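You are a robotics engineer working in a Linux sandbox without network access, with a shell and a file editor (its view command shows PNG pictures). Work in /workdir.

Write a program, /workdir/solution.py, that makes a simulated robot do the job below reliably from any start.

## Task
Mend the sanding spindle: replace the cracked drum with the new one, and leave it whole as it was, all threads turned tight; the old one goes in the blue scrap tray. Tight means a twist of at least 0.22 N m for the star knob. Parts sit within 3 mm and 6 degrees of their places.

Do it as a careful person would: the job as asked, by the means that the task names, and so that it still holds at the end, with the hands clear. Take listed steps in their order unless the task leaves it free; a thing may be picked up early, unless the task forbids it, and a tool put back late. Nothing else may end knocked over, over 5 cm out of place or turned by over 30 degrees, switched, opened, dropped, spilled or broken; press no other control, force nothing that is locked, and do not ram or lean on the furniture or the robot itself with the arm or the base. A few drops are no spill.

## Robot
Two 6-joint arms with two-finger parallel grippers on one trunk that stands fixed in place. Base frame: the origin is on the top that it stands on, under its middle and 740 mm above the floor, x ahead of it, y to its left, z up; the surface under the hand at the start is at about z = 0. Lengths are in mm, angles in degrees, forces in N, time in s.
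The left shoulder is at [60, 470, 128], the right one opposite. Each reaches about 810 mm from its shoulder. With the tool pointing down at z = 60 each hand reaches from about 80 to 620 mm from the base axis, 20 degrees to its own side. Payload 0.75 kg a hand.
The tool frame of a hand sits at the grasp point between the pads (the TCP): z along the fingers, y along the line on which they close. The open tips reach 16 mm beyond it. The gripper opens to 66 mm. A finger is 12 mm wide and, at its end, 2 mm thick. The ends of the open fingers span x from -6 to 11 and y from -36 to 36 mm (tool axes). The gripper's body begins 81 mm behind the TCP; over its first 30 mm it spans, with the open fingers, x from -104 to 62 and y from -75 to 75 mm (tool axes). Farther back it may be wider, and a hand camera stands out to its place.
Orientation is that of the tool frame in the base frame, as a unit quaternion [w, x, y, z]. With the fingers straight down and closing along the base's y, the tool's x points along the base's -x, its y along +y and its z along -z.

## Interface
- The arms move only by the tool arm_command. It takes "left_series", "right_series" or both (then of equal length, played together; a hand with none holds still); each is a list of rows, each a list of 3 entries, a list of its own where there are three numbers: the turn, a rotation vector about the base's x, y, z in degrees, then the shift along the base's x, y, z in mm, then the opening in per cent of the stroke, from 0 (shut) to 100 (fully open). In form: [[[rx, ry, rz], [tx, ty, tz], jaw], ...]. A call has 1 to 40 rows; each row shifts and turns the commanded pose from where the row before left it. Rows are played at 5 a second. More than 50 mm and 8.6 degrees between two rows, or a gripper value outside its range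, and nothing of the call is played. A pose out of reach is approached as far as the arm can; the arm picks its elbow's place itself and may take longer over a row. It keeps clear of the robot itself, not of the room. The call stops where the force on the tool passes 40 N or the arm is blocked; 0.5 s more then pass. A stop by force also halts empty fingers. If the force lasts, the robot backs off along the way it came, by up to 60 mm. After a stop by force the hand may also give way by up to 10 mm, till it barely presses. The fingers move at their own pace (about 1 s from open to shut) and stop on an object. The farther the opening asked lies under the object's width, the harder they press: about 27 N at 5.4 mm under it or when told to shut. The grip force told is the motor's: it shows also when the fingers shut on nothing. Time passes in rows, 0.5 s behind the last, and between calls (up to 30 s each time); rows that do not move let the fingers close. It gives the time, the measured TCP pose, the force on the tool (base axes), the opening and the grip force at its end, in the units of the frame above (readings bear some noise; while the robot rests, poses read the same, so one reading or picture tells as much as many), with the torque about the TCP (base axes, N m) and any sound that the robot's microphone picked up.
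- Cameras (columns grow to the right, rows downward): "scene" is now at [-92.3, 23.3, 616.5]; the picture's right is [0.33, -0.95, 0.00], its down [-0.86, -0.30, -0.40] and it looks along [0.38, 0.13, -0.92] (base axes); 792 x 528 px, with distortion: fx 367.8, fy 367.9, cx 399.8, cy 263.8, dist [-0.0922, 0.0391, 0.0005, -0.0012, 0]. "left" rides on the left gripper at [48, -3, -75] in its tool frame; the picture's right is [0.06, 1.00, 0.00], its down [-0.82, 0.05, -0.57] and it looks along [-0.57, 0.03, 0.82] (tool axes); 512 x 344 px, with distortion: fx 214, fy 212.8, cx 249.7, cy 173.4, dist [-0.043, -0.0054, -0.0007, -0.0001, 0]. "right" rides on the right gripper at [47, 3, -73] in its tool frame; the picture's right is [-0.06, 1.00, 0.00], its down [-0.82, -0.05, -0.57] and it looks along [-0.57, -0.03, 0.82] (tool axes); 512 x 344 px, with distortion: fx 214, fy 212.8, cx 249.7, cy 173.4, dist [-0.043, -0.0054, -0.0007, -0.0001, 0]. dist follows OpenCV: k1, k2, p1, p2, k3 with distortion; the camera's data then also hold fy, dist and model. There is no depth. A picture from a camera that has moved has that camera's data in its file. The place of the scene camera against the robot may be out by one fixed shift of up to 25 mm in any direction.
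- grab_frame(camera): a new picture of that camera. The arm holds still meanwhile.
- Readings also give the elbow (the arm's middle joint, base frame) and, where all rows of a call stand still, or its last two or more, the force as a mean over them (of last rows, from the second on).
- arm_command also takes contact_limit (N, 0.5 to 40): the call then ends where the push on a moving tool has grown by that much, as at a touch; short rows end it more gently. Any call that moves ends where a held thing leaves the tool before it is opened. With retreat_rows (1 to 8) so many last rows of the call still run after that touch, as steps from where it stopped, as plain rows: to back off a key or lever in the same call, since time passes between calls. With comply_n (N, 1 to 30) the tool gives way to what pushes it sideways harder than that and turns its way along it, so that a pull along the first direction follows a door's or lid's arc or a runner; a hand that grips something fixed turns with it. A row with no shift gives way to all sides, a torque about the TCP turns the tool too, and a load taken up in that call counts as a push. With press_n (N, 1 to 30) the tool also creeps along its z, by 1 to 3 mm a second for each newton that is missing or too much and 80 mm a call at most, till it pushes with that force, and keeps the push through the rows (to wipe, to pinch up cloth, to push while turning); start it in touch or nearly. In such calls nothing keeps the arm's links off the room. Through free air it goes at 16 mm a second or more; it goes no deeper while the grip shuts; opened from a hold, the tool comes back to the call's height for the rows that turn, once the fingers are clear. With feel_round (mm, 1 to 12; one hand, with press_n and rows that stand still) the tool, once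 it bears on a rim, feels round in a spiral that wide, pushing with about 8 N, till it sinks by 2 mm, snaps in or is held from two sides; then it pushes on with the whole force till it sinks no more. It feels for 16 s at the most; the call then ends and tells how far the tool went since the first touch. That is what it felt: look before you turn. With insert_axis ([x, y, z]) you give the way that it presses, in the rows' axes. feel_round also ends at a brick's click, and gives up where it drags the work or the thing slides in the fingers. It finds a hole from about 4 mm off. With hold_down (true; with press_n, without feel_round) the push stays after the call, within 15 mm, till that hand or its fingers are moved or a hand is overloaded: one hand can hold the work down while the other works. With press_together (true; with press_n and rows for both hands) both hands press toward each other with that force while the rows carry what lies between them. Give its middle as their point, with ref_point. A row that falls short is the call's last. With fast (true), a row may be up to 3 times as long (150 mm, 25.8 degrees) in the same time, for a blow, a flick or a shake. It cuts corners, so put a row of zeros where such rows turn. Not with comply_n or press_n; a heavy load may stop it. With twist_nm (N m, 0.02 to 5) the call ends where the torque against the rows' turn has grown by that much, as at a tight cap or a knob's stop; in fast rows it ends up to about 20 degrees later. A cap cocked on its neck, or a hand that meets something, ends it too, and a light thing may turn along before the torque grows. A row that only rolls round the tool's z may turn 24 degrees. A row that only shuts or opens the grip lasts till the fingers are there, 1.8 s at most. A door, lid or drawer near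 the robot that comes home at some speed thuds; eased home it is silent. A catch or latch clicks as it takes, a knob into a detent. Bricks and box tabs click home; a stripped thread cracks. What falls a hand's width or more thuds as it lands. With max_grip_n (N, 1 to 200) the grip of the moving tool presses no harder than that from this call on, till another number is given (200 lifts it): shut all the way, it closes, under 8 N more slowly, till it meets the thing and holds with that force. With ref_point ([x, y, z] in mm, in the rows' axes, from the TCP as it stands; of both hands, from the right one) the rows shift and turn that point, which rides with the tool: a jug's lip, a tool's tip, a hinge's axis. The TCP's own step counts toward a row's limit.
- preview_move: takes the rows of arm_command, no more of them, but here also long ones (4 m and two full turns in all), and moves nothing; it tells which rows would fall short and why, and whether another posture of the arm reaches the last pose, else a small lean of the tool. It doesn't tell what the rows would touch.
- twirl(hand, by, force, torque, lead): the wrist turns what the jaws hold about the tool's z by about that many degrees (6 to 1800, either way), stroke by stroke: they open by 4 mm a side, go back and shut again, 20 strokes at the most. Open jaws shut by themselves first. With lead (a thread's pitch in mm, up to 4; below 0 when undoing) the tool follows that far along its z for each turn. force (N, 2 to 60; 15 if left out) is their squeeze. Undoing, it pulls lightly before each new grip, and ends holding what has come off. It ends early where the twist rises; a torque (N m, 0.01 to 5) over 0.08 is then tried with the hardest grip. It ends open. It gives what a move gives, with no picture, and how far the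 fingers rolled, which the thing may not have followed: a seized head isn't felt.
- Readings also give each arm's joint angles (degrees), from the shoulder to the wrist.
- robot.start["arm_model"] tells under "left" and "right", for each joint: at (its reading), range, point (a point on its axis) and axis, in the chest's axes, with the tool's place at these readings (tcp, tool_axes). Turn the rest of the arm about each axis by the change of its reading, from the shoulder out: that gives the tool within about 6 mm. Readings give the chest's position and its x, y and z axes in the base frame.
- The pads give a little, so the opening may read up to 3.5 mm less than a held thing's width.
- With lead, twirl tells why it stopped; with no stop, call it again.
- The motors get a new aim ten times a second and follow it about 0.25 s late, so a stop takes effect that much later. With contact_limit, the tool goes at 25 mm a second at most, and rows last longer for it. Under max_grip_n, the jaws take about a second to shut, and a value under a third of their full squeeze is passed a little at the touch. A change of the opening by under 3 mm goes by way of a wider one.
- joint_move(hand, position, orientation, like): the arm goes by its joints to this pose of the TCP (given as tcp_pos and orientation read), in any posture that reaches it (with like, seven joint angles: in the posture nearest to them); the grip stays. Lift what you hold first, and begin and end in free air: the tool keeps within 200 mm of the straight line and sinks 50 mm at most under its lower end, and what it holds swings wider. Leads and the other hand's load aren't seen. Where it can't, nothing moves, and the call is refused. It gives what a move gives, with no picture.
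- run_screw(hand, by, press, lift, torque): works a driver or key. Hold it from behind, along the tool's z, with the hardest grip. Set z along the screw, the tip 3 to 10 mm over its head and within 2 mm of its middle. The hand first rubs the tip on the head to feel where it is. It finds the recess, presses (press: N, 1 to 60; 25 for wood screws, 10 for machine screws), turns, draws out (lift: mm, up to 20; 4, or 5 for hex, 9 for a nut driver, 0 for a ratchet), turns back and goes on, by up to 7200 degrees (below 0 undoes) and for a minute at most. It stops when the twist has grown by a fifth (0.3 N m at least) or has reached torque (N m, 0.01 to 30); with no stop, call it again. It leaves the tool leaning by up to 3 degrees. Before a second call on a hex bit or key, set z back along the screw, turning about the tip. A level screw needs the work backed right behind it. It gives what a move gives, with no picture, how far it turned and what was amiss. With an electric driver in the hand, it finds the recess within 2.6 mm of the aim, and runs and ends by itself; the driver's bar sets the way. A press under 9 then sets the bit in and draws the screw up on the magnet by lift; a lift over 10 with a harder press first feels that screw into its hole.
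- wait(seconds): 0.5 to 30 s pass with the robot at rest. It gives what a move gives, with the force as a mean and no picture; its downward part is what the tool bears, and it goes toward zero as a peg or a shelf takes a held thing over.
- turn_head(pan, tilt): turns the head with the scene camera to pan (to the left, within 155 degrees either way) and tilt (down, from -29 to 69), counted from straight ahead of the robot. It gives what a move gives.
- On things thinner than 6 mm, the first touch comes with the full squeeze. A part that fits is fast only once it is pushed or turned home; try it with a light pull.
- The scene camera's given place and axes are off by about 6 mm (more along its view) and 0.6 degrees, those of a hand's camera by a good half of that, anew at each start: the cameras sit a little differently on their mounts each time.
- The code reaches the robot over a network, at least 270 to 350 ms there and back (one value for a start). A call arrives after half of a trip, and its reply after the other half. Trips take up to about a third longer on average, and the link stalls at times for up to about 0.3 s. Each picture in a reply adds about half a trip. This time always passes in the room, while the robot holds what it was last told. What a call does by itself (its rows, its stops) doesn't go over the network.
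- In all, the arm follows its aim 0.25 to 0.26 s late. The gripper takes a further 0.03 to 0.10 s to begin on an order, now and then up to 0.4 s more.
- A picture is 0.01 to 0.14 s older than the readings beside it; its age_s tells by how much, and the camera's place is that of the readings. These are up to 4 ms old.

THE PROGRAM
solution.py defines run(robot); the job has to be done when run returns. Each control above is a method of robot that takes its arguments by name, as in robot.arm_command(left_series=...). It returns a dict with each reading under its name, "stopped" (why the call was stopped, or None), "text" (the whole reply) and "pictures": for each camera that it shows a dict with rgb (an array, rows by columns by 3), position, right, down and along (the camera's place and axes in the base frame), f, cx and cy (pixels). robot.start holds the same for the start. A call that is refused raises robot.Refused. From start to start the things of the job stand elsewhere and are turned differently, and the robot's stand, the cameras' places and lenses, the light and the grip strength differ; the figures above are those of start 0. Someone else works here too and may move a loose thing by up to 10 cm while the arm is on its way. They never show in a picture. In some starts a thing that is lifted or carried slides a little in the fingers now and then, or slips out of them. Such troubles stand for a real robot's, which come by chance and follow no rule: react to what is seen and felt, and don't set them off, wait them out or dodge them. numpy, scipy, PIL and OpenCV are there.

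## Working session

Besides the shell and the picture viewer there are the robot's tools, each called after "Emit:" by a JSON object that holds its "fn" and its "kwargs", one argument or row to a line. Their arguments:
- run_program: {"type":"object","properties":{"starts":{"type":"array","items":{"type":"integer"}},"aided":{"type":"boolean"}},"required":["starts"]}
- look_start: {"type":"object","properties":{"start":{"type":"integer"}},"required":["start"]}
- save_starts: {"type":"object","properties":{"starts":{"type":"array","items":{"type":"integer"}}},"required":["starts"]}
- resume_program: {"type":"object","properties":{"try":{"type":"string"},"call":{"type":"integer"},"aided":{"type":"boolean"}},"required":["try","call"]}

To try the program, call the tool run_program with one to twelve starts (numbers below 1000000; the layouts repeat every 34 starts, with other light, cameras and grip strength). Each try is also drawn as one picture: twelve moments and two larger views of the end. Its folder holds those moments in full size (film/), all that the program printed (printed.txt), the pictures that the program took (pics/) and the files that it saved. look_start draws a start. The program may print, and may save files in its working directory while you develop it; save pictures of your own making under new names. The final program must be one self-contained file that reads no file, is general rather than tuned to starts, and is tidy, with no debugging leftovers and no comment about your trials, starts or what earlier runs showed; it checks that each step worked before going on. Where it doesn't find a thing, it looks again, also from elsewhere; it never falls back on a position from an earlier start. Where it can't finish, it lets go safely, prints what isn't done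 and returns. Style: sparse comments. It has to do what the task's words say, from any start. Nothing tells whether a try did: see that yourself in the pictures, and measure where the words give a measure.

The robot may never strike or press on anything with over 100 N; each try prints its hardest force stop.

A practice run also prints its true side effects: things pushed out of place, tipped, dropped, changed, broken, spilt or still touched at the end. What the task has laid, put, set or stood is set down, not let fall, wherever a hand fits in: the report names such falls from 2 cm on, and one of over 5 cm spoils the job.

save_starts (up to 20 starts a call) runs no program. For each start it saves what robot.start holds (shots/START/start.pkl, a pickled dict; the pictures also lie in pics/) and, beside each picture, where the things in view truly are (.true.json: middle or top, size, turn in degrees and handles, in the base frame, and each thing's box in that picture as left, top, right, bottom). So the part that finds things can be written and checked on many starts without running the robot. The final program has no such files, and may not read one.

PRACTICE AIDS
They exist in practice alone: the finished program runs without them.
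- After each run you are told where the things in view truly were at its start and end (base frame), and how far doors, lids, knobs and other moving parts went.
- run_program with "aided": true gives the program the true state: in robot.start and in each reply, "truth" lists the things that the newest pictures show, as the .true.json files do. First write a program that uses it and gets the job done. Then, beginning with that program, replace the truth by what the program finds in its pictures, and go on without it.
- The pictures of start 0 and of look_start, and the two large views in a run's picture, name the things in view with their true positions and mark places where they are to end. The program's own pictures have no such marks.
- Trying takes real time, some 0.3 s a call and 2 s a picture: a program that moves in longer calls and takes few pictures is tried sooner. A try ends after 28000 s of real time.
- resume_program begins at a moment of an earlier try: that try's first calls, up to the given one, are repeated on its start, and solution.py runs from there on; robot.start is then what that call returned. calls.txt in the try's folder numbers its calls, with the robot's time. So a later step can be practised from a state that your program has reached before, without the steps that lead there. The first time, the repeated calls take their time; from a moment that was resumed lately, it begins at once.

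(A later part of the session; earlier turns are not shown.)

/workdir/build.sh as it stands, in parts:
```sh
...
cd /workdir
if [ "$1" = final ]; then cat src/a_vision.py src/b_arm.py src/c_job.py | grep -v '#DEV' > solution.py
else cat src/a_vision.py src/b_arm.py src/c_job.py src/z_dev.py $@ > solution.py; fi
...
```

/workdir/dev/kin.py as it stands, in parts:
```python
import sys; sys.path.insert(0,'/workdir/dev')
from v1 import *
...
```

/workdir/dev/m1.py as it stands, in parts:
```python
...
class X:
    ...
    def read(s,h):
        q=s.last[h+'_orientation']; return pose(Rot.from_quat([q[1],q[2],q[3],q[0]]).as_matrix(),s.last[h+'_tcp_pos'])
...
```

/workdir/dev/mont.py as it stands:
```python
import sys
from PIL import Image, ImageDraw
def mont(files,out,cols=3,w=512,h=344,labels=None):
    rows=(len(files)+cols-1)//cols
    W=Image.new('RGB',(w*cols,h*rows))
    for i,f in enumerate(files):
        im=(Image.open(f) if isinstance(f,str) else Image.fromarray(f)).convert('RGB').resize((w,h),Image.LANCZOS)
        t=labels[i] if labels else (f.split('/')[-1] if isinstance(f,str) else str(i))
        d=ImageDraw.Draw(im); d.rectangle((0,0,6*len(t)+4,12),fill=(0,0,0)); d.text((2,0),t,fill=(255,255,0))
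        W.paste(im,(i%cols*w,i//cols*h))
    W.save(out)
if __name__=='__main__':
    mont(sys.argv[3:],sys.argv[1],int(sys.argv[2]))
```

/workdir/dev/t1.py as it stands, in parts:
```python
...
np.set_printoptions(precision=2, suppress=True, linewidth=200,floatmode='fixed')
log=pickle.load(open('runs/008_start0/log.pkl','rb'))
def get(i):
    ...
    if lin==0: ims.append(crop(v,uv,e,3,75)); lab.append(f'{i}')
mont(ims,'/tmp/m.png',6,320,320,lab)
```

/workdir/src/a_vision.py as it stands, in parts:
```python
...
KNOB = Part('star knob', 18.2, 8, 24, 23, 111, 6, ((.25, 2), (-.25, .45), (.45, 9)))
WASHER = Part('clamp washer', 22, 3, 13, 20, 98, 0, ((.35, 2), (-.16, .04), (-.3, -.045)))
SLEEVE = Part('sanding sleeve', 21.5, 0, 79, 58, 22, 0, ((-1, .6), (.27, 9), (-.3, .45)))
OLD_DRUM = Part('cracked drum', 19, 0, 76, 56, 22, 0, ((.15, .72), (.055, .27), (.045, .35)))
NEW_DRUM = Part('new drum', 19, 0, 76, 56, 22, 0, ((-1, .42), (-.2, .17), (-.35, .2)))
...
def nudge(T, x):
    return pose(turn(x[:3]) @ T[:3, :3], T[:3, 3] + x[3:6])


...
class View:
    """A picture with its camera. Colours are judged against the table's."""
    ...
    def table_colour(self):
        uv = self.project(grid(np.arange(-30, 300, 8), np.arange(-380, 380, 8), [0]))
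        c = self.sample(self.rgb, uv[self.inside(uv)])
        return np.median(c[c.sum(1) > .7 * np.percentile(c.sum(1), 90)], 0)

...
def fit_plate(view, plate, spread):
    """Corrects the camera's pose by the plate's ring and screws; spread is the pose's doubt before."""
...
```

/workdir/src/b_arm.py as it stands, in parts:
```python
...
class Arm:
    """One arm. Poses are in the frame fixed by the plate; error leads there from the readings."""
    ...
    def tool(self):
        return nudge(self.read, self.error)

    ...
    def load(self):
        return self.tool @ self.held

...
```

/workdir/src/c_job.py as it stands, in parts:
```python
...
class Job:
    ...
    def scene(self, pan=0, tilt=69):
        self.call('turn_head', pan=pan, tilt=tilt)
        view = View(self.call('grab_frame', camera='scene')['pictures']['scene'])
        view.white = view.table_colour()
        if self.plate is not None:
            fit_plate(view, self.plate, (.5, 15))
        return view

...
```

```bash
cd /workdir && cut -c1-190 runs/009_start0/trace.txt | sed -n '1,30p;48,400p' | grep -v "^ *[0-9]* scene\|^  File\|^    [a-z~]" | cut -c1-175 | head -230
```

```text
  1 move<calibrate t2 l [199.7 329.2 293.7  -0.5  -0.1  -0.1] F[ 3.5 -4.4  3.8] M[-2.2 -2.5  0.3] w65.9  
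  2 look<calibrate |new dru 193,-207,38,0,-36 |sanding 180,-20,61,0,-90 |clamp w 180,-20,105,0,-90 |star kn 180,-20,123,0,-90 
  3 move<calibrate t6 r [ 201.4 -327.7  293.9    0.5   -0.3   -0.0] F[3.4 5.2 3.9] M[ 1.8 -2.1 -0.1] w65.9  
  4 look<calibrate 
        locate new drum [ 186.9 -211.1   -0.5] [-0.0  0.0  1.0] 0.94 1.00
  7 move<travel<unscrew t13 r [  0.2  -3.6 219.8  -0.0  -0.3  -0.1] F[ -2.3 -13.2  -5.9] M[2.9 0.2 0.3] w65.9  
  8 look<fix<_fix2<unscrew  fix [  1.0  -1.3  -5.8 -10.3   3.0  -3.2]
  9 move<travel<centre_over<unscrew t21 r [ -1.6  -2.9 129.4  -2.1  -0.4 -74.3] F[-0.8  0.7 -3.1] M[ 2.1 -1.2 -0.5] w65.9  
 10 look<fix<_fix2<centre_over<unscrew  nofix
 11 move<centre_over<unscrew t26 r [  1.5   0.0 135.1  -0.0  -0.2 -74.3] F[ 1.1  2.1 -1.2] M[-1.3 -0.3  0.3] w65.9  
 12 look<fix<_fix2<centre_over<unscrew  nofix
 13 move<centre_over<unscrew t31 r [ -0.5   0.5 136.1   0.3   0.0 -74.2] F[3.2 7.1 0.2] M[-0.6 -0.8  0.3] w65.9  
 14 look<fix<_fix2<centre_over<unscrew  nofix
 15 grip<unscrew t33 r [  0.2   0.3 136.1   0.4  -0.1 -74.2] F[ 1.4  5.8 -0.2] M[-1.3 -3.9  0.0] w37.8  
 16 roll<unscrew t37 r [ -0.9   0.9 137.5  -1.2  -0.9 225.5] F[ 2.5 10.2  5.4] M[-4.9 -1.7  0.4] w38.0  
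 17 look<<lambda><unscrew |star kn 180,-20,124,0,-151 
 18 grip<unscrew t38 r [ -0.1   2.0 137.2  -0.7  -1.0 225.9] F[2.6 7.7 0.1] M[1.2 0.5 0.4] w56.1  
 19 roll<unscrew t42 r [  0.2   1.8 134.4  -0.0   0.5 -73.8] F[ 3.5 14.0  0.4] M[-0.4  0.7  0.0] w56.1  
 20 grip<unscrew t44 r [ -0.0   1.7 134.2   0.0   0.2 -74.1] F[ 2.2  7.3 -0.5] M[-0.3  3.1  0.1] w37.4  
 21 roll<unscrew t47 r [  0.1   1.8 136.1  -1.2  -0.9 225.5] F[ 4.4 16.5  2.4] M[-4.7 -1.6 -0.2] w37.6  
 22 look<<lambda><unscrew |star kn 180,-20,125,0,149 
 23 grip<unscrew t49 r [  0.2   1.8 135.5  -1.1  -0.9 225.7] F[ 4.0 15.4  1.5] M[-2.5  0.5 -0.2] w55.6  
 24 roll<unscrew t53 r [ -0.5   2.2 136.1  -0.1   0.3 -73.8] F[ 5.4 15.5  1.1] M[-2.0  1.6  0.3] w55.6  
 25 grip<unscrew t55 r [ -0.2   2.2 135.6   0.0   0.2 -74.1] F[ 4.7 15.5  0.7] M[-3.8  2.3 -0.1] w37.4  
 26 roll<unscrew t58 r [  0.9   2.1 137.2  -1.0  -1.0 225.2] F[ 5.8 17.3 -0.1] M[-3.7 -2.9  0.0] w37.4  
 27 look<<lambda><unscrew |star kn 180,-20,127,0,88 
 28 grip<unscrew t60 r [ -0.2   1.8 137.5  -1.1  -0.7 225.8] F[ 1.8  8.6 -1.1] M[ 2.3 -1.5  0.1] w56.3  
 29 roll<unscrew t64 r [  1.4   1.7 137.2  -0.1   0.2 -74.1] F[ 3.1 12.1  0.9] M[ 0.0  1.0 -0.2] w56.3  
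 47 look<<lambda><unscrew |star kn 180,-20,132,0,-159 
 48 grip<unscrew t104 r [ -0.0   1.7 143.0  -1.1  -0.9 225.6] F[ 4.1 14.6  2.2] M[-2.6  0.4 -0.3] w56.3  
 49 roll<unscrew t108 r [ -0.5   1.2 142.8  -0.2   0.3 -74.1] F[ 4.7 13.6  0.4] M[-2.1  1.6 -0.3] w56.3  
 50 grip<unscrew t110 r [ -0.0   1.3 142.9  -0.2   0.1 -74.4] F[ 3.6 13.9  0.0] M[-2.8  0.9  0.2] w37.4  
 51 roll<unscrew t113 r [  1.1   2.1 143.5  -1.2  -0.7 221.9] F[ 2.7 16.2  0.9] M[-1.6  0.5 -5.9] w37.6  
 52 look<<lambda><unscrew |star kn 180,-20,132,0,128 
 53 grip<close_on<unscrew t115 r [  0.6   2.2 143.7  -1.2  -0.8 225.7] F[ 3.0 10.2 -0.8] M[1.3 0.3 0.0] w37.6  
 54 shift<unscrew t118 r [ -0.5   0.7 179.8  -1.7  -0.7 225.8] F[-1.1 -0.7 -6.1] M[ 2.4 -1.6  0.3] w37.6  
 55 look<fix<_fix2<set_down |star kn 178,-21,168,1,132  fix [ 1.0 -1.4 -5.8 -9.8  3.6 -4.0]
        inspect star knob [ 0.0  1.5  0.0 -0.6  0.2 -1.7] 0.82
 56 can_pass<choose<set_down every row is in reach
 57 move<travel<set_down t127 r [ -91.0 -170.5   64.8    0.7    0.1   39.8] F[0.7 1.5 3.5] M[-2.0 -0.4  0.2] w37.6  
 58 look<fix<_fix2<set_down |star kn 90,-193,55,1,-54  fix [ 1.1 -1.6 -6.1 -8.3  1.4 -5.4]
        inspect star knob [-0.0  1.0  0.0 -0.4  0.2  0.4] 0.88
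 59 move<set_down t129 r [ -88.9 -169.2   49.1    1.5   -0.6   40.0] F[0.6 2.0 4.4] M[-2.5  0.6 -0.5] w37.6  
 60 shift<set_down t132 r [ -89.1 -169.9   20.2    1.2   -0.5   40.1] F[ 1.0 -0.9 -1.6] M[ 3.1 -0.1  0.0] w37.4 contact_limit=5 stopped in row 12 (right hand): TOUCH
 61 shift<set_down t134 r [ -89.2 -170.3   20.3    1.1   -0.4   40.1] F[-0.9  2.1  1.0] M[-0.5 -0.2 -0.3] w37.4 seconds=0.8 
 62 grip<release<set_down t135 r [ -89.3 -170.6   20.5    1.1   -0.4   40.1] F[-0.4  0.5 -0.7] M[ 2.5 -0.8  0.6] w65.9  
 63 shift<set_down t137 r [ -90.5 -175.0   70.6   -0.1   -0.2   40.1] F[-0.3  0.1 -7.2] M[ 1.9  0.0 -0.2] w65.9  
 64 look<set_down |star kn 90,-191,12,0,-53 
        locate star knob [  84.4 -193.4   -4.5] [-0.0 -0.0  1.0] 0.94 0.84
 65 can_pass<choose<take_off every row is in reach
 66 move<travel<centre_over<take_off t145 r [  2.8   0.3 140.2  -1.3   0.1   0.2] F[-0.7 -1.8 -1.6] M[ 1.1  0.1 -0.2] w65.9  
 67 look<fix<_fix2<centre_over<take_off  fix [ 0.8 -1.5 -5.8 -9.6  2.0 -3.9]
 68 move<centre_over<take_off t150 r [  4.4   0.7 148.7  -0.1  -0.3   0.0] F[2.3 7.5 2.1] M[-1.8 -0.2  0.0] w65.9  
 69 look<fix<_fix2<centre_over<take_off  fix [ 0.8 -1.4 -5.9 -9.4  2.3 -3.4]
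 70 move<centre_over<take_off t155 r [  2.8  -0.5 147.2   0.0   0.3  -0.1] F[ 0.5  1.7 -0.3] M[-1.4  0.0  0.3] w65.9  
 71 look<fix<_fix2<centre_over<take_off  fix [ 0.7 -1.2 -6.0 -9.1  2.1 -3.8]
 72 shift<reach_height<take_off t157 r [  3.3   0.8 127.0   0.8  -0.0  -0.1] F[1.8 0.9 3.6] M[-2.7  0.0  0.5] w65.9  
 73 shift<reach_height<take_off t158 r [  3.0   0.8 118.2   0.8  -0.0  -0.1] F[-0.4  2.1  3.9] M[-2.6 -0.1 -0.2] w65.9  
 74 grip<close_on<take_off t160 r [  3.2   1.0 117.3   0.8  -0.0  -0.1] F[-0.2  0.6  4.9] M[-0.7 -1.3  0.4] w43.3  
 75 shift<take_off t162 r [  2.9  -0.6 163.5  -1.1   0.9  -0.1] F[ 0.3  1.5 -6.6] M[ 1.9 -1.0  0.1] w43.3  
 76 look<fix<_fix2<set_down |clamp w 180,-21,151,2,-90 |cracked 180,-20,60,0,-90  fix [ 0.6 -1.4 -5.9 -9.3  2.7 -3.5]
        inspect clamp washer [ 0.0  0.0  0.0  0.0 -0.0  0.0] 0.92
 77 can_pass<choose<set_down every row is in reach
 78 move<travel<set_down t169 r [  79.3 -258.8   60.9   -0.1    1.8  109.8] F[0.0 2.0 3.7] M[-1.3  1.3 -0.1] w43.3  
 79 look<fix<_fix2<set_down |clamp w 261,-285,50,1,20  fix [ 0.5 -1.7 -5.7 -4.6 -1.8 -2.1]
        inspect clamp washer [ 0.0  0.0 -0.0  0.0  0.0  0.0] 0.86
 80 move<set_down t172 r [  79.2 -262.2   42.6   -0.2    1.8  109.9] F[-0.7 -0.7  2.6] M[ 0.5 -0.4 -0.1] w43.3  
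 81 shift<set_down t175 r [  79.6 -259.7   18.6   -0.1    1.6  109.8] F[ 2.8  2.5 -0.1] M[ 0.5 -1.7  0.0] w43.3 contact_limit=5 stopped in row 10 (right hand): TOUCH
 82 shift<set_down t176 r [  78.7 -260.5   18.7   -0.4    1.9  109.8] F[ 0.0  0.2 -0.7] M[ 1.7 -2.5 -0.2] w43.3 seconds=0.8 
 83 grip<release<set_down t178 r [  78.0 -260.7   18.8   -0.2    2.1  110.0] F[ 0.0 -0.1 -0.4] M[ 1.3 -2.4  0.7] w65.9  
 84 shift<set_down t179 r [  74.1 -264.2   61.8   -0.8    3.2  109.9] F[-1.0  1.1 -6.7] M[ 2.1 -1.0 -0.5] w65.9  
 85 look<set_down |clamp w 256,-283,7,0,20 
        locate clamp washer [ 247.5 -290.3   -3.4] [-0.0 -0.0  1.0] 0.69 0.64
 86 can_pass<choose<take_off every row is in reach
 87 move<travel<centre_over<take_off t190 r [  2.1  -0.9 139.5  -1.3   0.7   0.0] F[0.1 1.6 0.7] M[-1.0  1.1  0.1] w65.9  
 88 move<travel<centre_over<take_off t191 r [  2.1  -0.9 139.5  -1.3   0.7   0.0] F[-0.4 -1.7 -2.7] M[ 1.1 -0.1  0.0] w65.9  
 89 look<fix<_fix2<centre_over<take_off  fix [ 0.6 -1.4 -5.8 -9.3  2.2 -3.9]
 90 move<centre_over<take_off t196 r [  4.1  -0.7 147.1  -0.3  -0.2  -0.1] F[ 0.1 -0.1 -3.5] M[ 2.2 -1.0  0.2] w65.9  
 91 look<fix<_fix2<centre_over<take_off  fix [ 0.6 -1.2 -5.9 -9.0  2.5 -3.8]
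 92 shift<reach_height<take_off t198 r [ 3.7  0.3 89.7  0.8 -0.4 -0.2] F[1.2 1.3 3.9] M[-2.6  0.0  0.2] w65.9  
 93 shift<reach_height<take_off t200 r [ 3.7 -0.1 80.9  0.8 -0.4 -0.2] F[0.6 1.4 4.0] M[-2.3  0.0  0.5] w65.9  
 94 shift<reach_height<take_off t200 r [ 3.8 -0.0 80.4  0.8 -0.4 -0.2] F[1.1 2.0 5.3] M[-2.5  0.4 -0.1] w65.9  
 95 grip<close_on<take_off t202 r [ 3.5  0.4 80.1  1.1 -0.4 -0.2] F[2.2 7.3 7.9] M[-4.8 -0.1  0.2] w41.8  
 96 shift<take_off t207 r [  5.2   1.7 209.1  -0.0   0.2  -0.2] F[-2.6 -6.9 -5.7] M[ 2.3 -0.6 -0.4] w41.8  
 97 look<fix<_fix2<set_down |sanding 181,-18,190,1,-90 |cracked 180,-20,60,0,-84  fix [ 0.8 -1.3 -5.9 -9.6  3.2 -3.1]
        inspect sanding sleeve [ 0.7 -0.9  0.0  1.6  1.6 -2.4] 0.69
 98 can_pass<choose<set_down every row is in reach
 99 move<travel<set_down t214 r [ 172.5 -276.5  102.1   -0.6   -0.4 -119.6] F[0.7 0.4 4.4] M[ 0.0  1.7 -0.5] w41.8  
100 look<fix<_fix2<set_down |sanding 356,-299,85,2,151  nofix
        inspect sanding sleeve [-0.0 -0.0 -0.0  0.0  0.0 -0.0] 0.79
101 move<set_down t216 r [ 173.1 -276.6   84.2   -0.6   -0.4 -119.6] F[0.7 0.6 4.4] M[-0.3  2.6 -0.1] w41.8  
102 shift<set_down t219 r [ 172.6 -278.3   57.1   -0.9    0.0 -119.6] F[-3.0 -1.6 -1.7] M[ 2.1 -2.2 -0.4] w41.8 contact_limit=5 stopped in row 11 (right hand): TOUCH
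103 shift<set_down t220 r [ 173.0 -278.0   57.1   -0.7   -0.2 -119.6] F[2.8 1.9 1.2] M[-0.8  2.6 -0.9] w41.8 seconds=0.8 
104 grip<release<set_down t222 r [ 172.3 -279.2   57.1   -1.1    0.2 -119.6] F[-4.2 -2.9 -1.1] M[ 1.9 -1.7 -0.5] w65.7  
105 shift<set_down t224 r [ 171.5 -278.6  126.5   -1.5    1.0 -119.7] F[ 0.4  0.1 -5.6] M[ 0.4 -2.6  0.1] w65.7  
106 look<set_down |sanding 357,-302,39,0,152 
        locate sanding sleeve [ 345.6 -300.9   -4.4] [ 0.0 -0.0  1.0] 0.66 1.00
107 move<travel<withdraw t230 r [  31.4 -305.6  288.9   -0.2    1.6   -0.7] F[-0.9  0.7 -5.4] M[ 1.9 -1.9  0.1] w65.7  
108 move<travel<take_off t233 l [ -4.9  93.0 207.5  -0.0   0.2   0.1] F[-3.0 11.3 -4.6] M[-1.7  0.2 -0.2] w65.9  
109 look<fix<_fix2<take_off  fix [ 1.7 -2.2 -4.4  0.2 -1.6  2.1]
110 can_pass<choose<take_off every row is in reach
111 move<travel<centre_over<take_off t240 l [  0.9   3.5 142.8   0.9  -0.1   0.0] F[ 0.8 -1.6  0.7] M[ 1.2 -0.2 -0.5] w65.9  
112 look<fix<_fix2<centre_over<take_off  fix [ 1.5 -2.4 -4.4 -0.7 -2.2  1.1]
113 move<centre_over<take_off t245 l [  3.0  -0.9 149.9  -0.3  -0.1  -0.0] F[-0.7 -0.1  0.3] M[ 2.1 -0.1 -0.3] w65.9  
114 look<fix<_fix2<centre_over<take_off  fix [ 1.4 -2.5 -4.3 -0.8 -1.8  1.0]
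115 shift<reach_height<take_off t248 l [ 3.3  1.0 83.4 -1.3 -0.3  0.1] F[ 0.1 -0.8  4.1] M[ 2.9  0.3 -0.2] w65.9  
116 shift<reach_height<take_off t249 l [ 3.6  0.7 78.2 -1.2 -0.3  0.2] F[ 0.9 -2.2  4.4] M[ 3.3 -0.2 -0.2] w65.9  
117 grip<close_on<take_off t251 l [ 3.1  0.9 76.5 -1.0 -0.1  0.2] F[ 1.7 -6.1  7.3] M[ 5.5 -0.3 -0.3] w37.0  
118 shift<take_off t255 l [  1.9   0.3 212.6  -0.7  -0.3   0.1] F[-3.6 17.4 -8.9] M[-2.8 -0.3  0.2] w37.0  
119 look<fix<_fix2<set_down |cracked 180,-21,196,1,-82  fix [ 1.4 -2.5 -3.8 -1.0 -1.4  1.6]
        inspect cracked drum [-0.5 -0.3  0.0  1.6 -1.4 -1.4] 0.92
120 can_pass<choose<set_down every row is in reach
121 move<travel<set_down t260 l [-62.4 269.7  98.6  -0.6   0.4 -19.6] F[-0.1 -0.2  3.0] M[ 2.6  0.0 -0.1] w37.0  
122 look<fix<_fix2<set_down |cracked 118,250,79,1,-104  nofix
        inspect cracked drum [-0.0  0.0 -0.0  0.0  0.0  0.0] 0.90
123 move<set_down t262 l [-62.1 269.3  79.7  -0.6   0.4 -19.7] F[ 0.1 -0.8  4.1] M[ 3.2  0.0 -0.5] w37.0  
124 shift<set_down t265 l [-61.3 267.4  60.6  -0.4   0.5 -19.9] F[-0.2  0.3 -2.4] M[-3.2 -1.1  0.4] w37.0 contact_limit=5 stopped in row 9 (left hand): TOUCH
125 shift<set_down t266 l [-61.3 267.6  60.6  -0.4   0.5 -19.8] F[-0.3 -0.6 -1.9] M[-3.7 -1.0 -0.3] w37.0 seconds=0.8 
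126 grip<release<set_down t268 l [-61.5 267.8  60.6  -0.4   0.5 -19.8] F[ 0.5 -4.1 -2.3] M[-2.8 -1.6  0.0] w65.9  
127 shift<set_down t270 l [-63.1 271.4 129.4   0.7   0.7 -20.0] F[ 0.4 -1.0 -5.5] M[-2.7 -0.1  0.5] w65.9  
128 look<set_down |cracked 117,248,42,0,-104 
        locate cracked drum [112.7 238.3   3.0] [-0.1  0.1  1.0] 0.84 0.67
129 move<travel<withdraw t273 l [ 22.0 352.0 288.1   0.2   0.2  -0.0] F[-3.4  1.9 -7.0] M[-2.5 -2.3  0.4] w65.9  
130 can_pass<choose<pick every row is in reach
131 move<travel<pick t278 r [  17.6 -183.7  176.1   -0.9    0.7   89.2] F[1.0 0.5 4.7] M[-1.5  1.7 -0.3] w65.7  
132 look<fix<_fix2<pick  fix [ 0.8 -1.9 -5.9 -7.2 -0.3 -0.4]
        locate new drum [ 186.7 -212.7    0.7] [-0.0 -0.0  1.0] 1.00 1.00
        locate star knob [  81.0 -195.7   -5.8] [0.0 0.0 1.0] 0.92 0.88
133 move<travel<pick t284 r [  17.3 -187.9  108.2   -1.4    1.2   89.6] F[ 0.1 -0.9 -0.6] M[-0.4 -0.5 -0.1] w65.7  
134 look<fix<_fix2<pick  fix [ 0.7 -2.1 -5.7 -6.7 -0.5 -1.5]
        locate new drum [ 187.0 -212.2   -0.4] [-0.0 -0.0  1.0] 1.00 1.00
        locate star knob [  81.6 -195.0   -4.8] [-0.0  0.0  1.0] 0.93 0.86
135 move<pick t289 r [  13.5 -185.8  106.7   -0.2    0.1   89.9] F[ 0.6 -0.9  0.1] M[-2.0  1.0  0.1] w65.7  
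136 shift<reach_height<pick t291 r [  14.8 -182.5   59.6    0.5   -0.5   89.8] F[1.3 2.1 4.4] M[-2.4  0.2  0.5] w65.7  
137 shift<reach_height<pick t292 r [  14.3 -183.4   55.9    0.5   -0.5   89.8] F[0.6 1.8 4.8] M[-2.5  0.6  0.5] w65.7  
138 grip<close_on<pick t294 r [  14.0 -183.2   55.0    0.8   -0.4   89.9] F[-2.7 -5.0  3.9] M[ 2.3 -1.4 -0.1] w36.8  
139 shift<pick t296 r [  12.8 -187.1   86.8   -0.8    0.7   89.9] F[ 0.5  1.3 -7.4] M[ 2.4 -0.4 -0.9] w36.8  
140 look<pick |new dru 190,-211,70,2,-36 
        inspect new drum [-0.2 -0.1 -0.0  0.6 -0.4 -0.1] 0.72
141 move<travel<present<put_on t305 r [  6.8   2.5 187.1  -2.1  -0.8   0.3] F[ 0.0  0.8 -2.6] M[ 0.3  0.6 -0.1] w36.8  
142 look<fix<_fix2<present<put_on |new dru 178,-15,168,2,-126  fix [  0.9  -1.8  -5.8 -10.4   2.7  -3.5]
        inspect new drum [ 0.0  0.0  0.0  0.0 -0.0  0.0] 0.67
        present [-1.9  3.5 -8.7] [-2.1  0.0  0.0]
143 move<present<put_on t310 r [  4.6   0.0 194.4   0.2  -0.9  -0.3] F[-2.2 -5.4 -5.0] M[ 1.8 -1.2 -0.4] w36.8  
144 look<fix<_fix2<present<put_on |new dru 180,-20,178,0,-126  fix [  0.9  -1.5  -6.0 -10.5   2.8  -3.2]
        inspect new drum [-0.0 -0.1 -0.0  0.0  0.0  0.1] 0.68
        present [-0.4 -0.3  1.2] [-0.2 -0.2  0.0]
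145 shift<put_on t312 r [  4.4  -0.0 191.3   0.0  -0.6  -0.5] F[-1.0 -3.1 -4.0] M[ 2.2 -1.4  0.1] w36.8 contact_limit=5 stopped in row 3 (right hand): TOUCH
146 shift<put_on t313 r [  4.4  -0.0 191.4   0.2  -0.6  -0.5] F[ 1.1  4.0 -0.6] M[ 0.3 -0.7 -0.3] w36.8 seconds=0.8 
147 look<fix<_fix2<put_on |new dru 180,-20,175,0,-126  fix [ 0.8 -1.4 -5.9 -9.6  2.7 -3.0]
        inspect new drum [ 0.0 -0.0 -0.0  0.0  0.0 -0.0] 0.67
        down True [ -0.0  -0.3 114.3]
148 put_on t327 r [  4.7   0.5 120.6   1.2  -1.0  -0.4] F[0.0 2.7 3.0] M[-1.9  0.2  0.2] w36.8 press_n=8 feel_round=4 
149 look<fix<_fix2<put_on |new dru 180,-20,103,1,-126  fix [ 0.8 -1.0 -5.9 -9.2  2.0 -3.5]
        inspect new drum [ 0.0 -0.0  0.0  0.0 -0.0 -0.0] 0.67
150 shift<put_on t329 r [  5.1  -0.2 116.7   1.4  -0.6  -0.5] F[-1.8 -6.5 -5.2] M[ 1.6 -0.1  0.0] w36.8 contact_limit=7 stopped in row 4 (right hand): TOUCH
151 shift<put_on t331 r [  5.1  -0.2 116.8   1.4  -0.7  -0.5] F[-1.5 -5.5 -4.9] M[ 2.3  0.2 -0.2] w36.8 seconds=0.8 
152 look<fix<_fix2<put_on |new dru 180,-20,100,1,-126  fix [ 0.8 -0.9 -6.0 -8.9  1.8 -3.5]
        inspect new drum [-0.0 -0.0  0.0 -0.0  0.0 -0.0] 0.69
        down True [ 0.6  0.7 39.3]
153 grip<release<put_on t333 r [  5.5  -0.9 117.3   1.1  -0.6  -0.6] F[-1.2 -5.3 -2.6] M[2.6 0.1 0.1] w65.7  
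154 shift<reach_height<put_on t334 r [  5.9  -1.1 144.5   0.1  -0.1  -0.7] F[ 0.7  1.7 -6.4] M[ 2.0 -1.4  0.1] w65.7  
155 shift<reach_height<put_on t335 r [  6.2  -0.4 153.0   0.1  -0.1  -0.7] F[ 0.6  0.5 -6.3] M[ 2.1 -1.2  0.4] w65.7  
156 look<fix<_fix2<put_on |new dru 180,-20,60,0,-123  fix [ 0.9 -1.0 -6.0 -8.6  2.1 -3.4]
157 can_pass<choose<pick every row is in reach
158 move<travel<pick t342 r [ 170.9 -278.0  179.0   -1.0    0.2 -119.8] F[4.3 2.7 3.8] M[-1.0  2.2  0.0] w65.7  
159 look<fix<_fix2<pick  nofix
        locate star knob [  72.1 -190.0   -2.5] [-0.0  0.0  1.0] 0.94 0.94
        locate clamp washer [ 234.1 -284.0  -16.1] [-0.0 -0.0  1.0] 0.78 0.96
160 move<travel<withdraw<search t348 r [  27.8 -304.8  294.2    0.1    0.4   -0.1] F[ 0.4  2.2 -5.0] M[ 1.1 -2.1 -0.4] w65.7  
        locate star knob [  83.2 -194.6   -0.2] [-0.0  0.0  1.0] 0.92 0.76
        locate clamp washer [ 279.8 -310.7  -46.4] [ 0.0 -0.0  1.0] 0.62 0.94
        locate sanding sleeve [ 401.0 -336.3   21.5] [-0.9  0.5  0.0] 0.92 0.69
163 can_pass<choose<pick every row is in reach
164 move<travel<pick t358 r [ 174.5 -281.0  181.4   -1.2    1.0  169.9] F[1.4 1.1 4.4] M[-0.5  2.6 -0.5] w65.7  
165 look<fix<_fix2<pick  nofix
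        locate star knob [  73.2 -189.4   -0.1] [-0.0 -0.0  1.0] 0.78 0.88
        locate clamp washer [ 228.2 -278.6  -21.0] [-0.0  0.0  1.0] 0.81 0.94
166 move<travel<withdraw<search t365 r [  28.6 -304.2  295.8    0.4    0.6   -0.0] F[ 2.2  1.9 -4.0] M[ 2.2 -1.0  0.2] w65.7  
        locate star knob [  83.1 -194.4    0.0] [-0.0  0.0  1.0] 0.92 0.78
        locate clamp washer [ 278.9 -309.9  -44.9] [ 0.0 -0.0  1.0] 0.61 0.96
        locate sanding sleeve [ 400.9 -336.1   21.5] [-0.9  0.5  0.0] 0.92 0.69
169 can_pass<choose<pick every row is in reach
170 move<travel<pick t375 r [ 174.7 -280.6  180.7   -1.2    0.8  170.0] F[1.2 1.6 4.4] M[-0.4  2.3 -0.4] w65.7  
171 look<fix<_fix2<pick  nofix
        locate star knob [  79.5 -192.6    3.5] [ 0.0 -0.0  1.0] 0.86 0.96
        locate clamp washer [ 229.4 -279.4  -18.8] [-0.0  0.0  1.0] 0.78 1.00
        locate sanding sleeve [ 343.8 -301.4   -5.2] [ 0.0 -0.0  1.0] 0.64 1.00
172 move<travel<pick t380 r [ 166.9 -277.0  136.0   -1.6    1.5  170.0] F[-0.9  0.5 -2.6] M[ 1.2 -0.1 -0.3] w65.7  
173 look<fix<_fix2<pick  nofix
        locate star knob [  76.0 -190.5    1.2] [-0.0 -0.0  1.0] 0.86 0.94
        locate clamp washer [ 228.4 -278.9  -18.7] [-0.0  0.0  1.0] 0.79 0.92
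174 move<travel<withdraw<search t388 r [  29.7 -305.7  291.2   -1.6    2.0    0.2] F[ 2.3  1.1 -3.1] M[ 0.3 -1.7  0.2] w65.7  
        locate star knob [  83.1 -194.4    0.0] [-0.0  0.0  1.0] 0.91 0.78
        locate clamp washer [ 280.3 -311.0  -47.5] [ 0.0 -0.0  1.0] 0.62 0.98
        locate sanding sleeve [ 400.8 -336.1   21.5] [-0.9  0.5  0.0] 0.92 0.69
177 can_pass<choose<pick every row is in reach
178 move<travel<pick t397 r [ 176.4 -281.5  176.1    0.4   -0.5  170.0] F[0.5 0.8 4.7] M[-1.7  1.7  0.1] w65.7  
179 look<fix<_fix2<pick  nofix
        locate star knob [  78.0 -191.8    0.8] [ 0.0 -0.0  1.0] 0.89 0.86
        locate clamp washer [ 229.4 -279.2  -20.4] [-0.0  0.0  1.0] 0.79 0.98
180 move<travel<withdraw<search t405 r [  31.3 -306.0  290.8   -1.5    2.0    0.1] F[-0.1  0.4 -6.1] M[ 1.6 -1.9  0.0] w65.7  
        locate star knob [  83.2 -194.6   -0.1] [-0.0  0.0  1.0] 0.91 0.76
        locate clamp washer [ 279.6 -310.3  -46.0] [ 0.0 -0.0  1.0] 0.62 0.98
        locate sanding sleeve [ 400.9 -336.1   21.5] [-0.9  0.5  0.0] 0.92 0.69
183 can_pass<choose<pick every row is in reach
184 move<travel<pick t414 r [ 176.9 -282.6  178.2    0.4   -0.9  170.1] F[0.6 0.5 3.5] M[-1.8  1.2  0.3] w65.7  
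185 look<fix<_fix2<pick  nofix
        locate star knob [  78.2 -191.9    1.4] [ 0.0 -0.0  1.0] 0.79 0.90
        locate clamp washer [ 229.5 -279.3  -20.3] [-0.0  0.0  1.0] 0.80 1.00
186 move<travel<withdraw<search t422 r [  30.1 -306.1  293.9   -1.5    1.9   -0.1] F[ 1.2  1.8 -1.0] M[-1.2  0.1 -0.6] w65.7  
        locate star knob [  83.1 -194.3    0.0] [-0.0  0.0  1.0] 0.92 0.78
        locate clamp washer [ 278.7 -309.6  -44.3] [ 0.0 -0.0  1.0] 0.60 0.96
        locate sanding sleeve [ 400.9 -336.2   21.5] [-0.9  0.5  0.0] 0.92 0.69
189 can_pass<choose<pick every row is in reach
190 move<travel<pick t431 r [ 177.2 -281.9  178.2    0.3   -0.8  170.1] F[1.0 0.3 3.9] M[-1.9  1.5  0.2] w65.7  
191 look<fix<_fix2<pick  nofix
        locate star knob [  75.3 -190.6   -0.8] [-0.0  0.0  1.0] 0.81 0.90
        locate clamp washer [ 229.0 -279.3  -21.6] [-0.0  0.0  1.0] 0.82 0.94
Traceback (most recent call last):
<run_path>.Setback: the sanding sleeve could not be picked up
```

```bash
cd /workdir && cat > dev/rl.py <<'E'
import sys,pickle,glob,json,os
sys.path.insert(0,'/workdir/dev')
import numpy as np, cv2
from mont import mont
src=''.join(open('/workdir/src/'+f).read() for f in ('a_vision.py','b_arm.py','c_job.py'))
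exec(src,globals())
np.set_printoptions(precision=1, suppress=True, linewidth=200,floatmode='fixed')
PARTS={p.name:p for p in (KNOB,WASHER,SLEEVE,OLD_DRUM,NEW_DRUM)}
class Run:
    def __init__(s,d):
        s.d=d if os.path.isdir(d) else glob.glob(f'/workdir/runs/{d}')[0]; s.log=pickle.load(open(s.d+'/log.pkl','rb'))
        pics=sorted(f for f in glob.glob(s.d+'/pics/*.png') if not os.path.basename(f).startswith('000_'))
        s.grabs=[i+1 for i,l in enumerate(s.log) if l['name']=='grab_frame']; s.pic=dict(zip(s.grabs[::-1],pics[::-1]))
    def job(s,i):
        l=s.log[i-1]; j=Job.__new__(Job); j.plate,j.page,j.tray=l['plate'],l['page'],l['tray']; j.note=lambda *a:None
        for n,side in (('left',1),('right',-1)):
            a=Arm.__new__(Arm); a.shoulder=np.array([60,470*side,128.]); a.side=side; setattr(j,n,a)
        return j
    def view(s,i,fix=True):
        l=s.log[i-1]; c=l['k']['camera']; p=dict(l['o']['pictures'][c]); p['rgb']=cv2.imread(s.pic[i])[...,::-1]; v=View(p)
        if c=='scene':
            v.white=v.table_colour()
            if l['plate'] is not None and fix: fit_plate(v,l['plate'],(.5,15))
        else:
            a=(s.log[i] if i<len(s.log) else l)['arms'][c]; v.white=a['white']; v.tool=nudge(v.given@inv(a['given']),a['error']); v.T=v.tool@a['mount']; v.arm=l['arms'][c]
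        v.truth={t['name']:t for t in l['o'].get('truth',[])}
        return v
    def show(s,ids,cols=4,w=480,h=322):
        mont([s.pic[i] for i in ids],'/tmp/m.png',cols,w,h,[f'{i} {s.log[i-1]["where"].replace("look<","").replace("fix<_fix2<","")}' for i in ids])
def crop(v,uv,e=(),S=3,half=None):
    c=uv.mean(0).astype(int); half=half or int(abs(uv-c).max()*1.3)+4; S=max(1,int(200/half)+1)
    im=np.pad(v.rgb,((400,400),(400,400),(0,0)))[c[1]+400-half:c[1]+400+half,c[0]+400-half:c[0]+400+half]
    im=cv2.resize(im,None,fx=S,fy=S,interpolation=cv2.INTER_CUBIC).clip(0,255).astype(np.uint8)
    for p in uv: cv2.circle(im,tuple(((p-c+half+.5)*S).astype(int).tolist()),1,(0,0,255),-1)
    for p in e: cv2.circle(im,tuple(((p-c+half+.5)*S).astype(int).tolist()),1,(0,255,0),-1)
    return im
E
grep -A200 "pick" runs/009_start12/trace.txt | grep -v "^  File\|^    [a-z~]\|can_pass.*every" | cut -c1-150 | sed -n '1,200p' | grep "present\|down\|put_on\|washer\|inspect\|close_on\|can_pass" | grep -v "move<\|fix2<present" | head -50
python3 - <<'E'
import sys; sys.path.insert(0,'/workdir/dev')
from rl import *
r=Run('009_start0'); r.show([79,85,106,159,162,171,173,140,144,128,122,156])
E
```

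```text
        locate clamp washer [ 128.4 -129.1   12.6] [-0.0 -0.0  1.0] 0.58 0.46
        locate clamp washer [ 118.3 -133.8   18.3] [ 0.0 -0.0  1.0] 0.57 0.50
136 grip<close_on<pick t284 r [-137.5  -39.6   53.5    0.7    0.0  -60.0] F[0.6 1.8 8.2] M[-2.9  0.0 -0.2] w36.8  
        inspect new drum [-0.0  0.0  0.0  0.0 -0.0  0.0] 0.68
        inspect new drum [-0.0  0.0 -0.0  0.0  0.0  0.0] 0.65
        present [-5.5  3.7 -1.6] [-0.4  2.0  0.0]
        inspect new drum [-0.0  0.0  0.0  0.0 -0.0  0.0] 0.68
        present [ 0.4 -0.2 -2.5] [-0.1 -0.0  0.0]
143 shift<put_on t302 r [  2.3  -0.9 187.0  -0.4   0.7  -0.2] F[-0.8 -4.0 -4.4] M[ 1.5 -0.3 -0.1] w36.8 contact_limit=5 stopped in row 2 (right hand):
144 shift<put_on t304 r [  2.6   0.4 186.9  -0.1   0.6  -0.2] F[2.3 8.2 2.1] M[-3.1  0.1  0.3] w36.8 seconds=0.8 
145 look<fix<_fix2<put_on |new dru 181,-71,171,0,10  fix [-0.7  0.1  1.3  2.3  7.4 -0.6]
        inspect new drum [-0.0  0.0 -0.0  0.0 -0.0  0.0] 0.65
        down True [  0.8  -0.4 110.0]
146 put_on t312 r [  2.5   0.7 133.1   1.6   0.1  -0.6] F[-0.7 -0.8  0.2] M[ 0.7 -0.1 -0.1] w36.8 press_n=8 feel_round=4 the right tool went since the
147 put_on t314 r [  2.4   0.6 133.1   1.6   0.1  -0.6] F[ 0.2 -0.3 -0.7] M[ 0.2  0.5 -0.1] w36.8 seconds=0.8 
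148 look<fix<_fix2<put_on |new dru 181,-70,117,2,10  fix [-0.8  0.3  1.3  3.1  7.1 -1.2]
        inspect new drum [ 0.0  0.0  0.0 -0.0  0.0 -0.0] 0.22
        inspect new drum [ 0.0  0.0  0.0 -0.0  0.0 -0.0] 0.22
149 shift<put_on t316 r [  3.2   0.1 131.1   1.5   0.3  -0.5] F[-2.8 -5.8 -5.7] M[ 3.8 -1.2  0.3] w36.8 contact_limit=7 stopped in row 3 (right hand):
150 shift<put_on t318 r [  3.1   0.1 131.3   1.5   0.3  -0.5] F[-1.5 -5.3 -4.8] M[ 2.8 -1.9  0.3] w36.8 seconds=0.8 
151 look<fix<_fix2<put_on |new dru 181,-70,116,2,11  fix [-0.8  0.4  1.3  3.2  7.1 -1.3]
        inspect new drum [-0.0  0.0  0.0 -0.0  0.0  0.0] 0.22
        inspect new drum [-0.0  0.0  0.0 -0.0  0.0  0.0] 0.22
        down True [ 1.6  1.0 54.0]
152 grip<release<put_on t320 r [  2.8  -0.4 131.4   1.4   0.5  -0.5] F[-1.9 -3.7 -2.3] M[ 2.2 -2.0 -0.2] w65.7  
153 shift<reach_height<put_on t322 r [  2.5  -0.2 146.4   0.3   0.9  -0.4] F[ 0.3 -0.2 -5.9] M[ 2.4 -1.3  0.1] w65.7  
154 look<fix<_fix2<put_on |new dru 180,-70,60,0,12  fix [-0.8  0.5  1.4  3.3  7.2 -1.0]
181 grip<close_on<pick t372 r [-116.0 -164.1   67.1    0.6    0.0   60.3] F[0.3 2.4 6.1] M[-2.7  0.5  0.2] w41.7  
        inspect sanding sleeve [-0.4  0.1 -0.0 -1.0  0.0  0.8] 0.85
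        inspect sanding sleeve [ 0.0  0.0  0.0  0.0 -0.0  0.0] 0.71
        present [ 2.2  0.9 -4.7] [-1.3 -0.2  0.0]
        inspect sanding sleeve [ 0.0  0.0 -0.0  0.0  0.0  0.0] 0.71
        present [ 0.3 -0.5 -1.9] [-0.3 -0.4  0.0]
188 shift<put_on t389 r [  3.9   0.5 191.4   0.2  -0.5  -0.1] F[-1.0 -1.8 -2.5] M[ 2.3 -1.7  0.2] w41.7 contact_limit=5 stopped in row 2 (right hand):
189 shift<put_on t390 r [  3.8   0.5 191.6   0.2  -0.3  -0.1] F[-1.5 -1.6 -2.4] M[ 2.6 -1.2 -0.1] w41.7 seconds=0.8 
190 look<fix<_fix2<put_on |sanding 179,-71,176,0,-100  fix [-0.8  0.2  1.5  2.4  7.6 -0.5]
        inspect sanding sleeve [-0.0  0.0  0.0  0.0  0.0  0.0] 0.67
        down True [ -0.1   0.2 112.9]
191 put_on t405 r [  3.7   0.8 117.4   0.1   0.0  -0.5] F[-0.3 -4.6 -0.6] M[ 3.6 -2.0 -0.3] w41.7 press_n=8 feel_round=4 the right tool went since the
192 look<fix<_fix2<put_on |new dru 180,-70,60,0,11 |sanding 179,-70,102,1,-101  fix [-0.9  0.5  1.3  3.4  7.0 -1.3]
        inspect sanding sleeve [-0.0  0.0 -0.0  0.0 -0.0  0.0] 0.39
        inspect sanding sleeve [-0.8 -0.8 -0.0  0.7 -0.7  0.6] 0.57
193 shift<put_on t407 r [  4.8   0.3 113.9  -0.1   0.5  -0.7] F[-2.2 -3.9 -7.2] M[ 4.6 -2.2 -0.3] w41.7 contact_limit=7 stopped in row 3 (right hand):
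194 shift<put_on t409 r [  4.8   0.3 114.2  -0.1   0.6  -0.7] F[ 0.5  3.2 -4.9] M[ 4.5 -2.0  0.1] w41.7 seconds=0.8 
195 look<fix<_fix2<put_on |sanding 179,-70,100,1,-101  fix [-0.9  0.7  1.2  3.6  7.1 -1.4]
        inspect sanding sleeve [ 0.0 -0.0  0.0 -0.0  0.0 -0.0] 0.61
        down True [ 0.4 -0.9 36.1]
196 grip<release<put_on t411 r [  5.2   0.4 114.1  -0.1   0.7  -0.7] F[0.2 1.6 0.4] M[-0.2  1.4 -0.3] w65.7  
197 shift<reach_height<put_on t413 r [  4.3  -1.6 145.4  -1.9   1.3  -0.7] F[ 0.6  2.1 -6.3] M[ 2.1 -1.7  0.5] w65.7  
198 shift<reach_height<put_on t414 r [  4.4  -1.0 154.0  -1.9   1.1  -0.6] F[ 1.5  1.7 -6.5] M[ 2.2 -1.6  0.3] w65.7  
```

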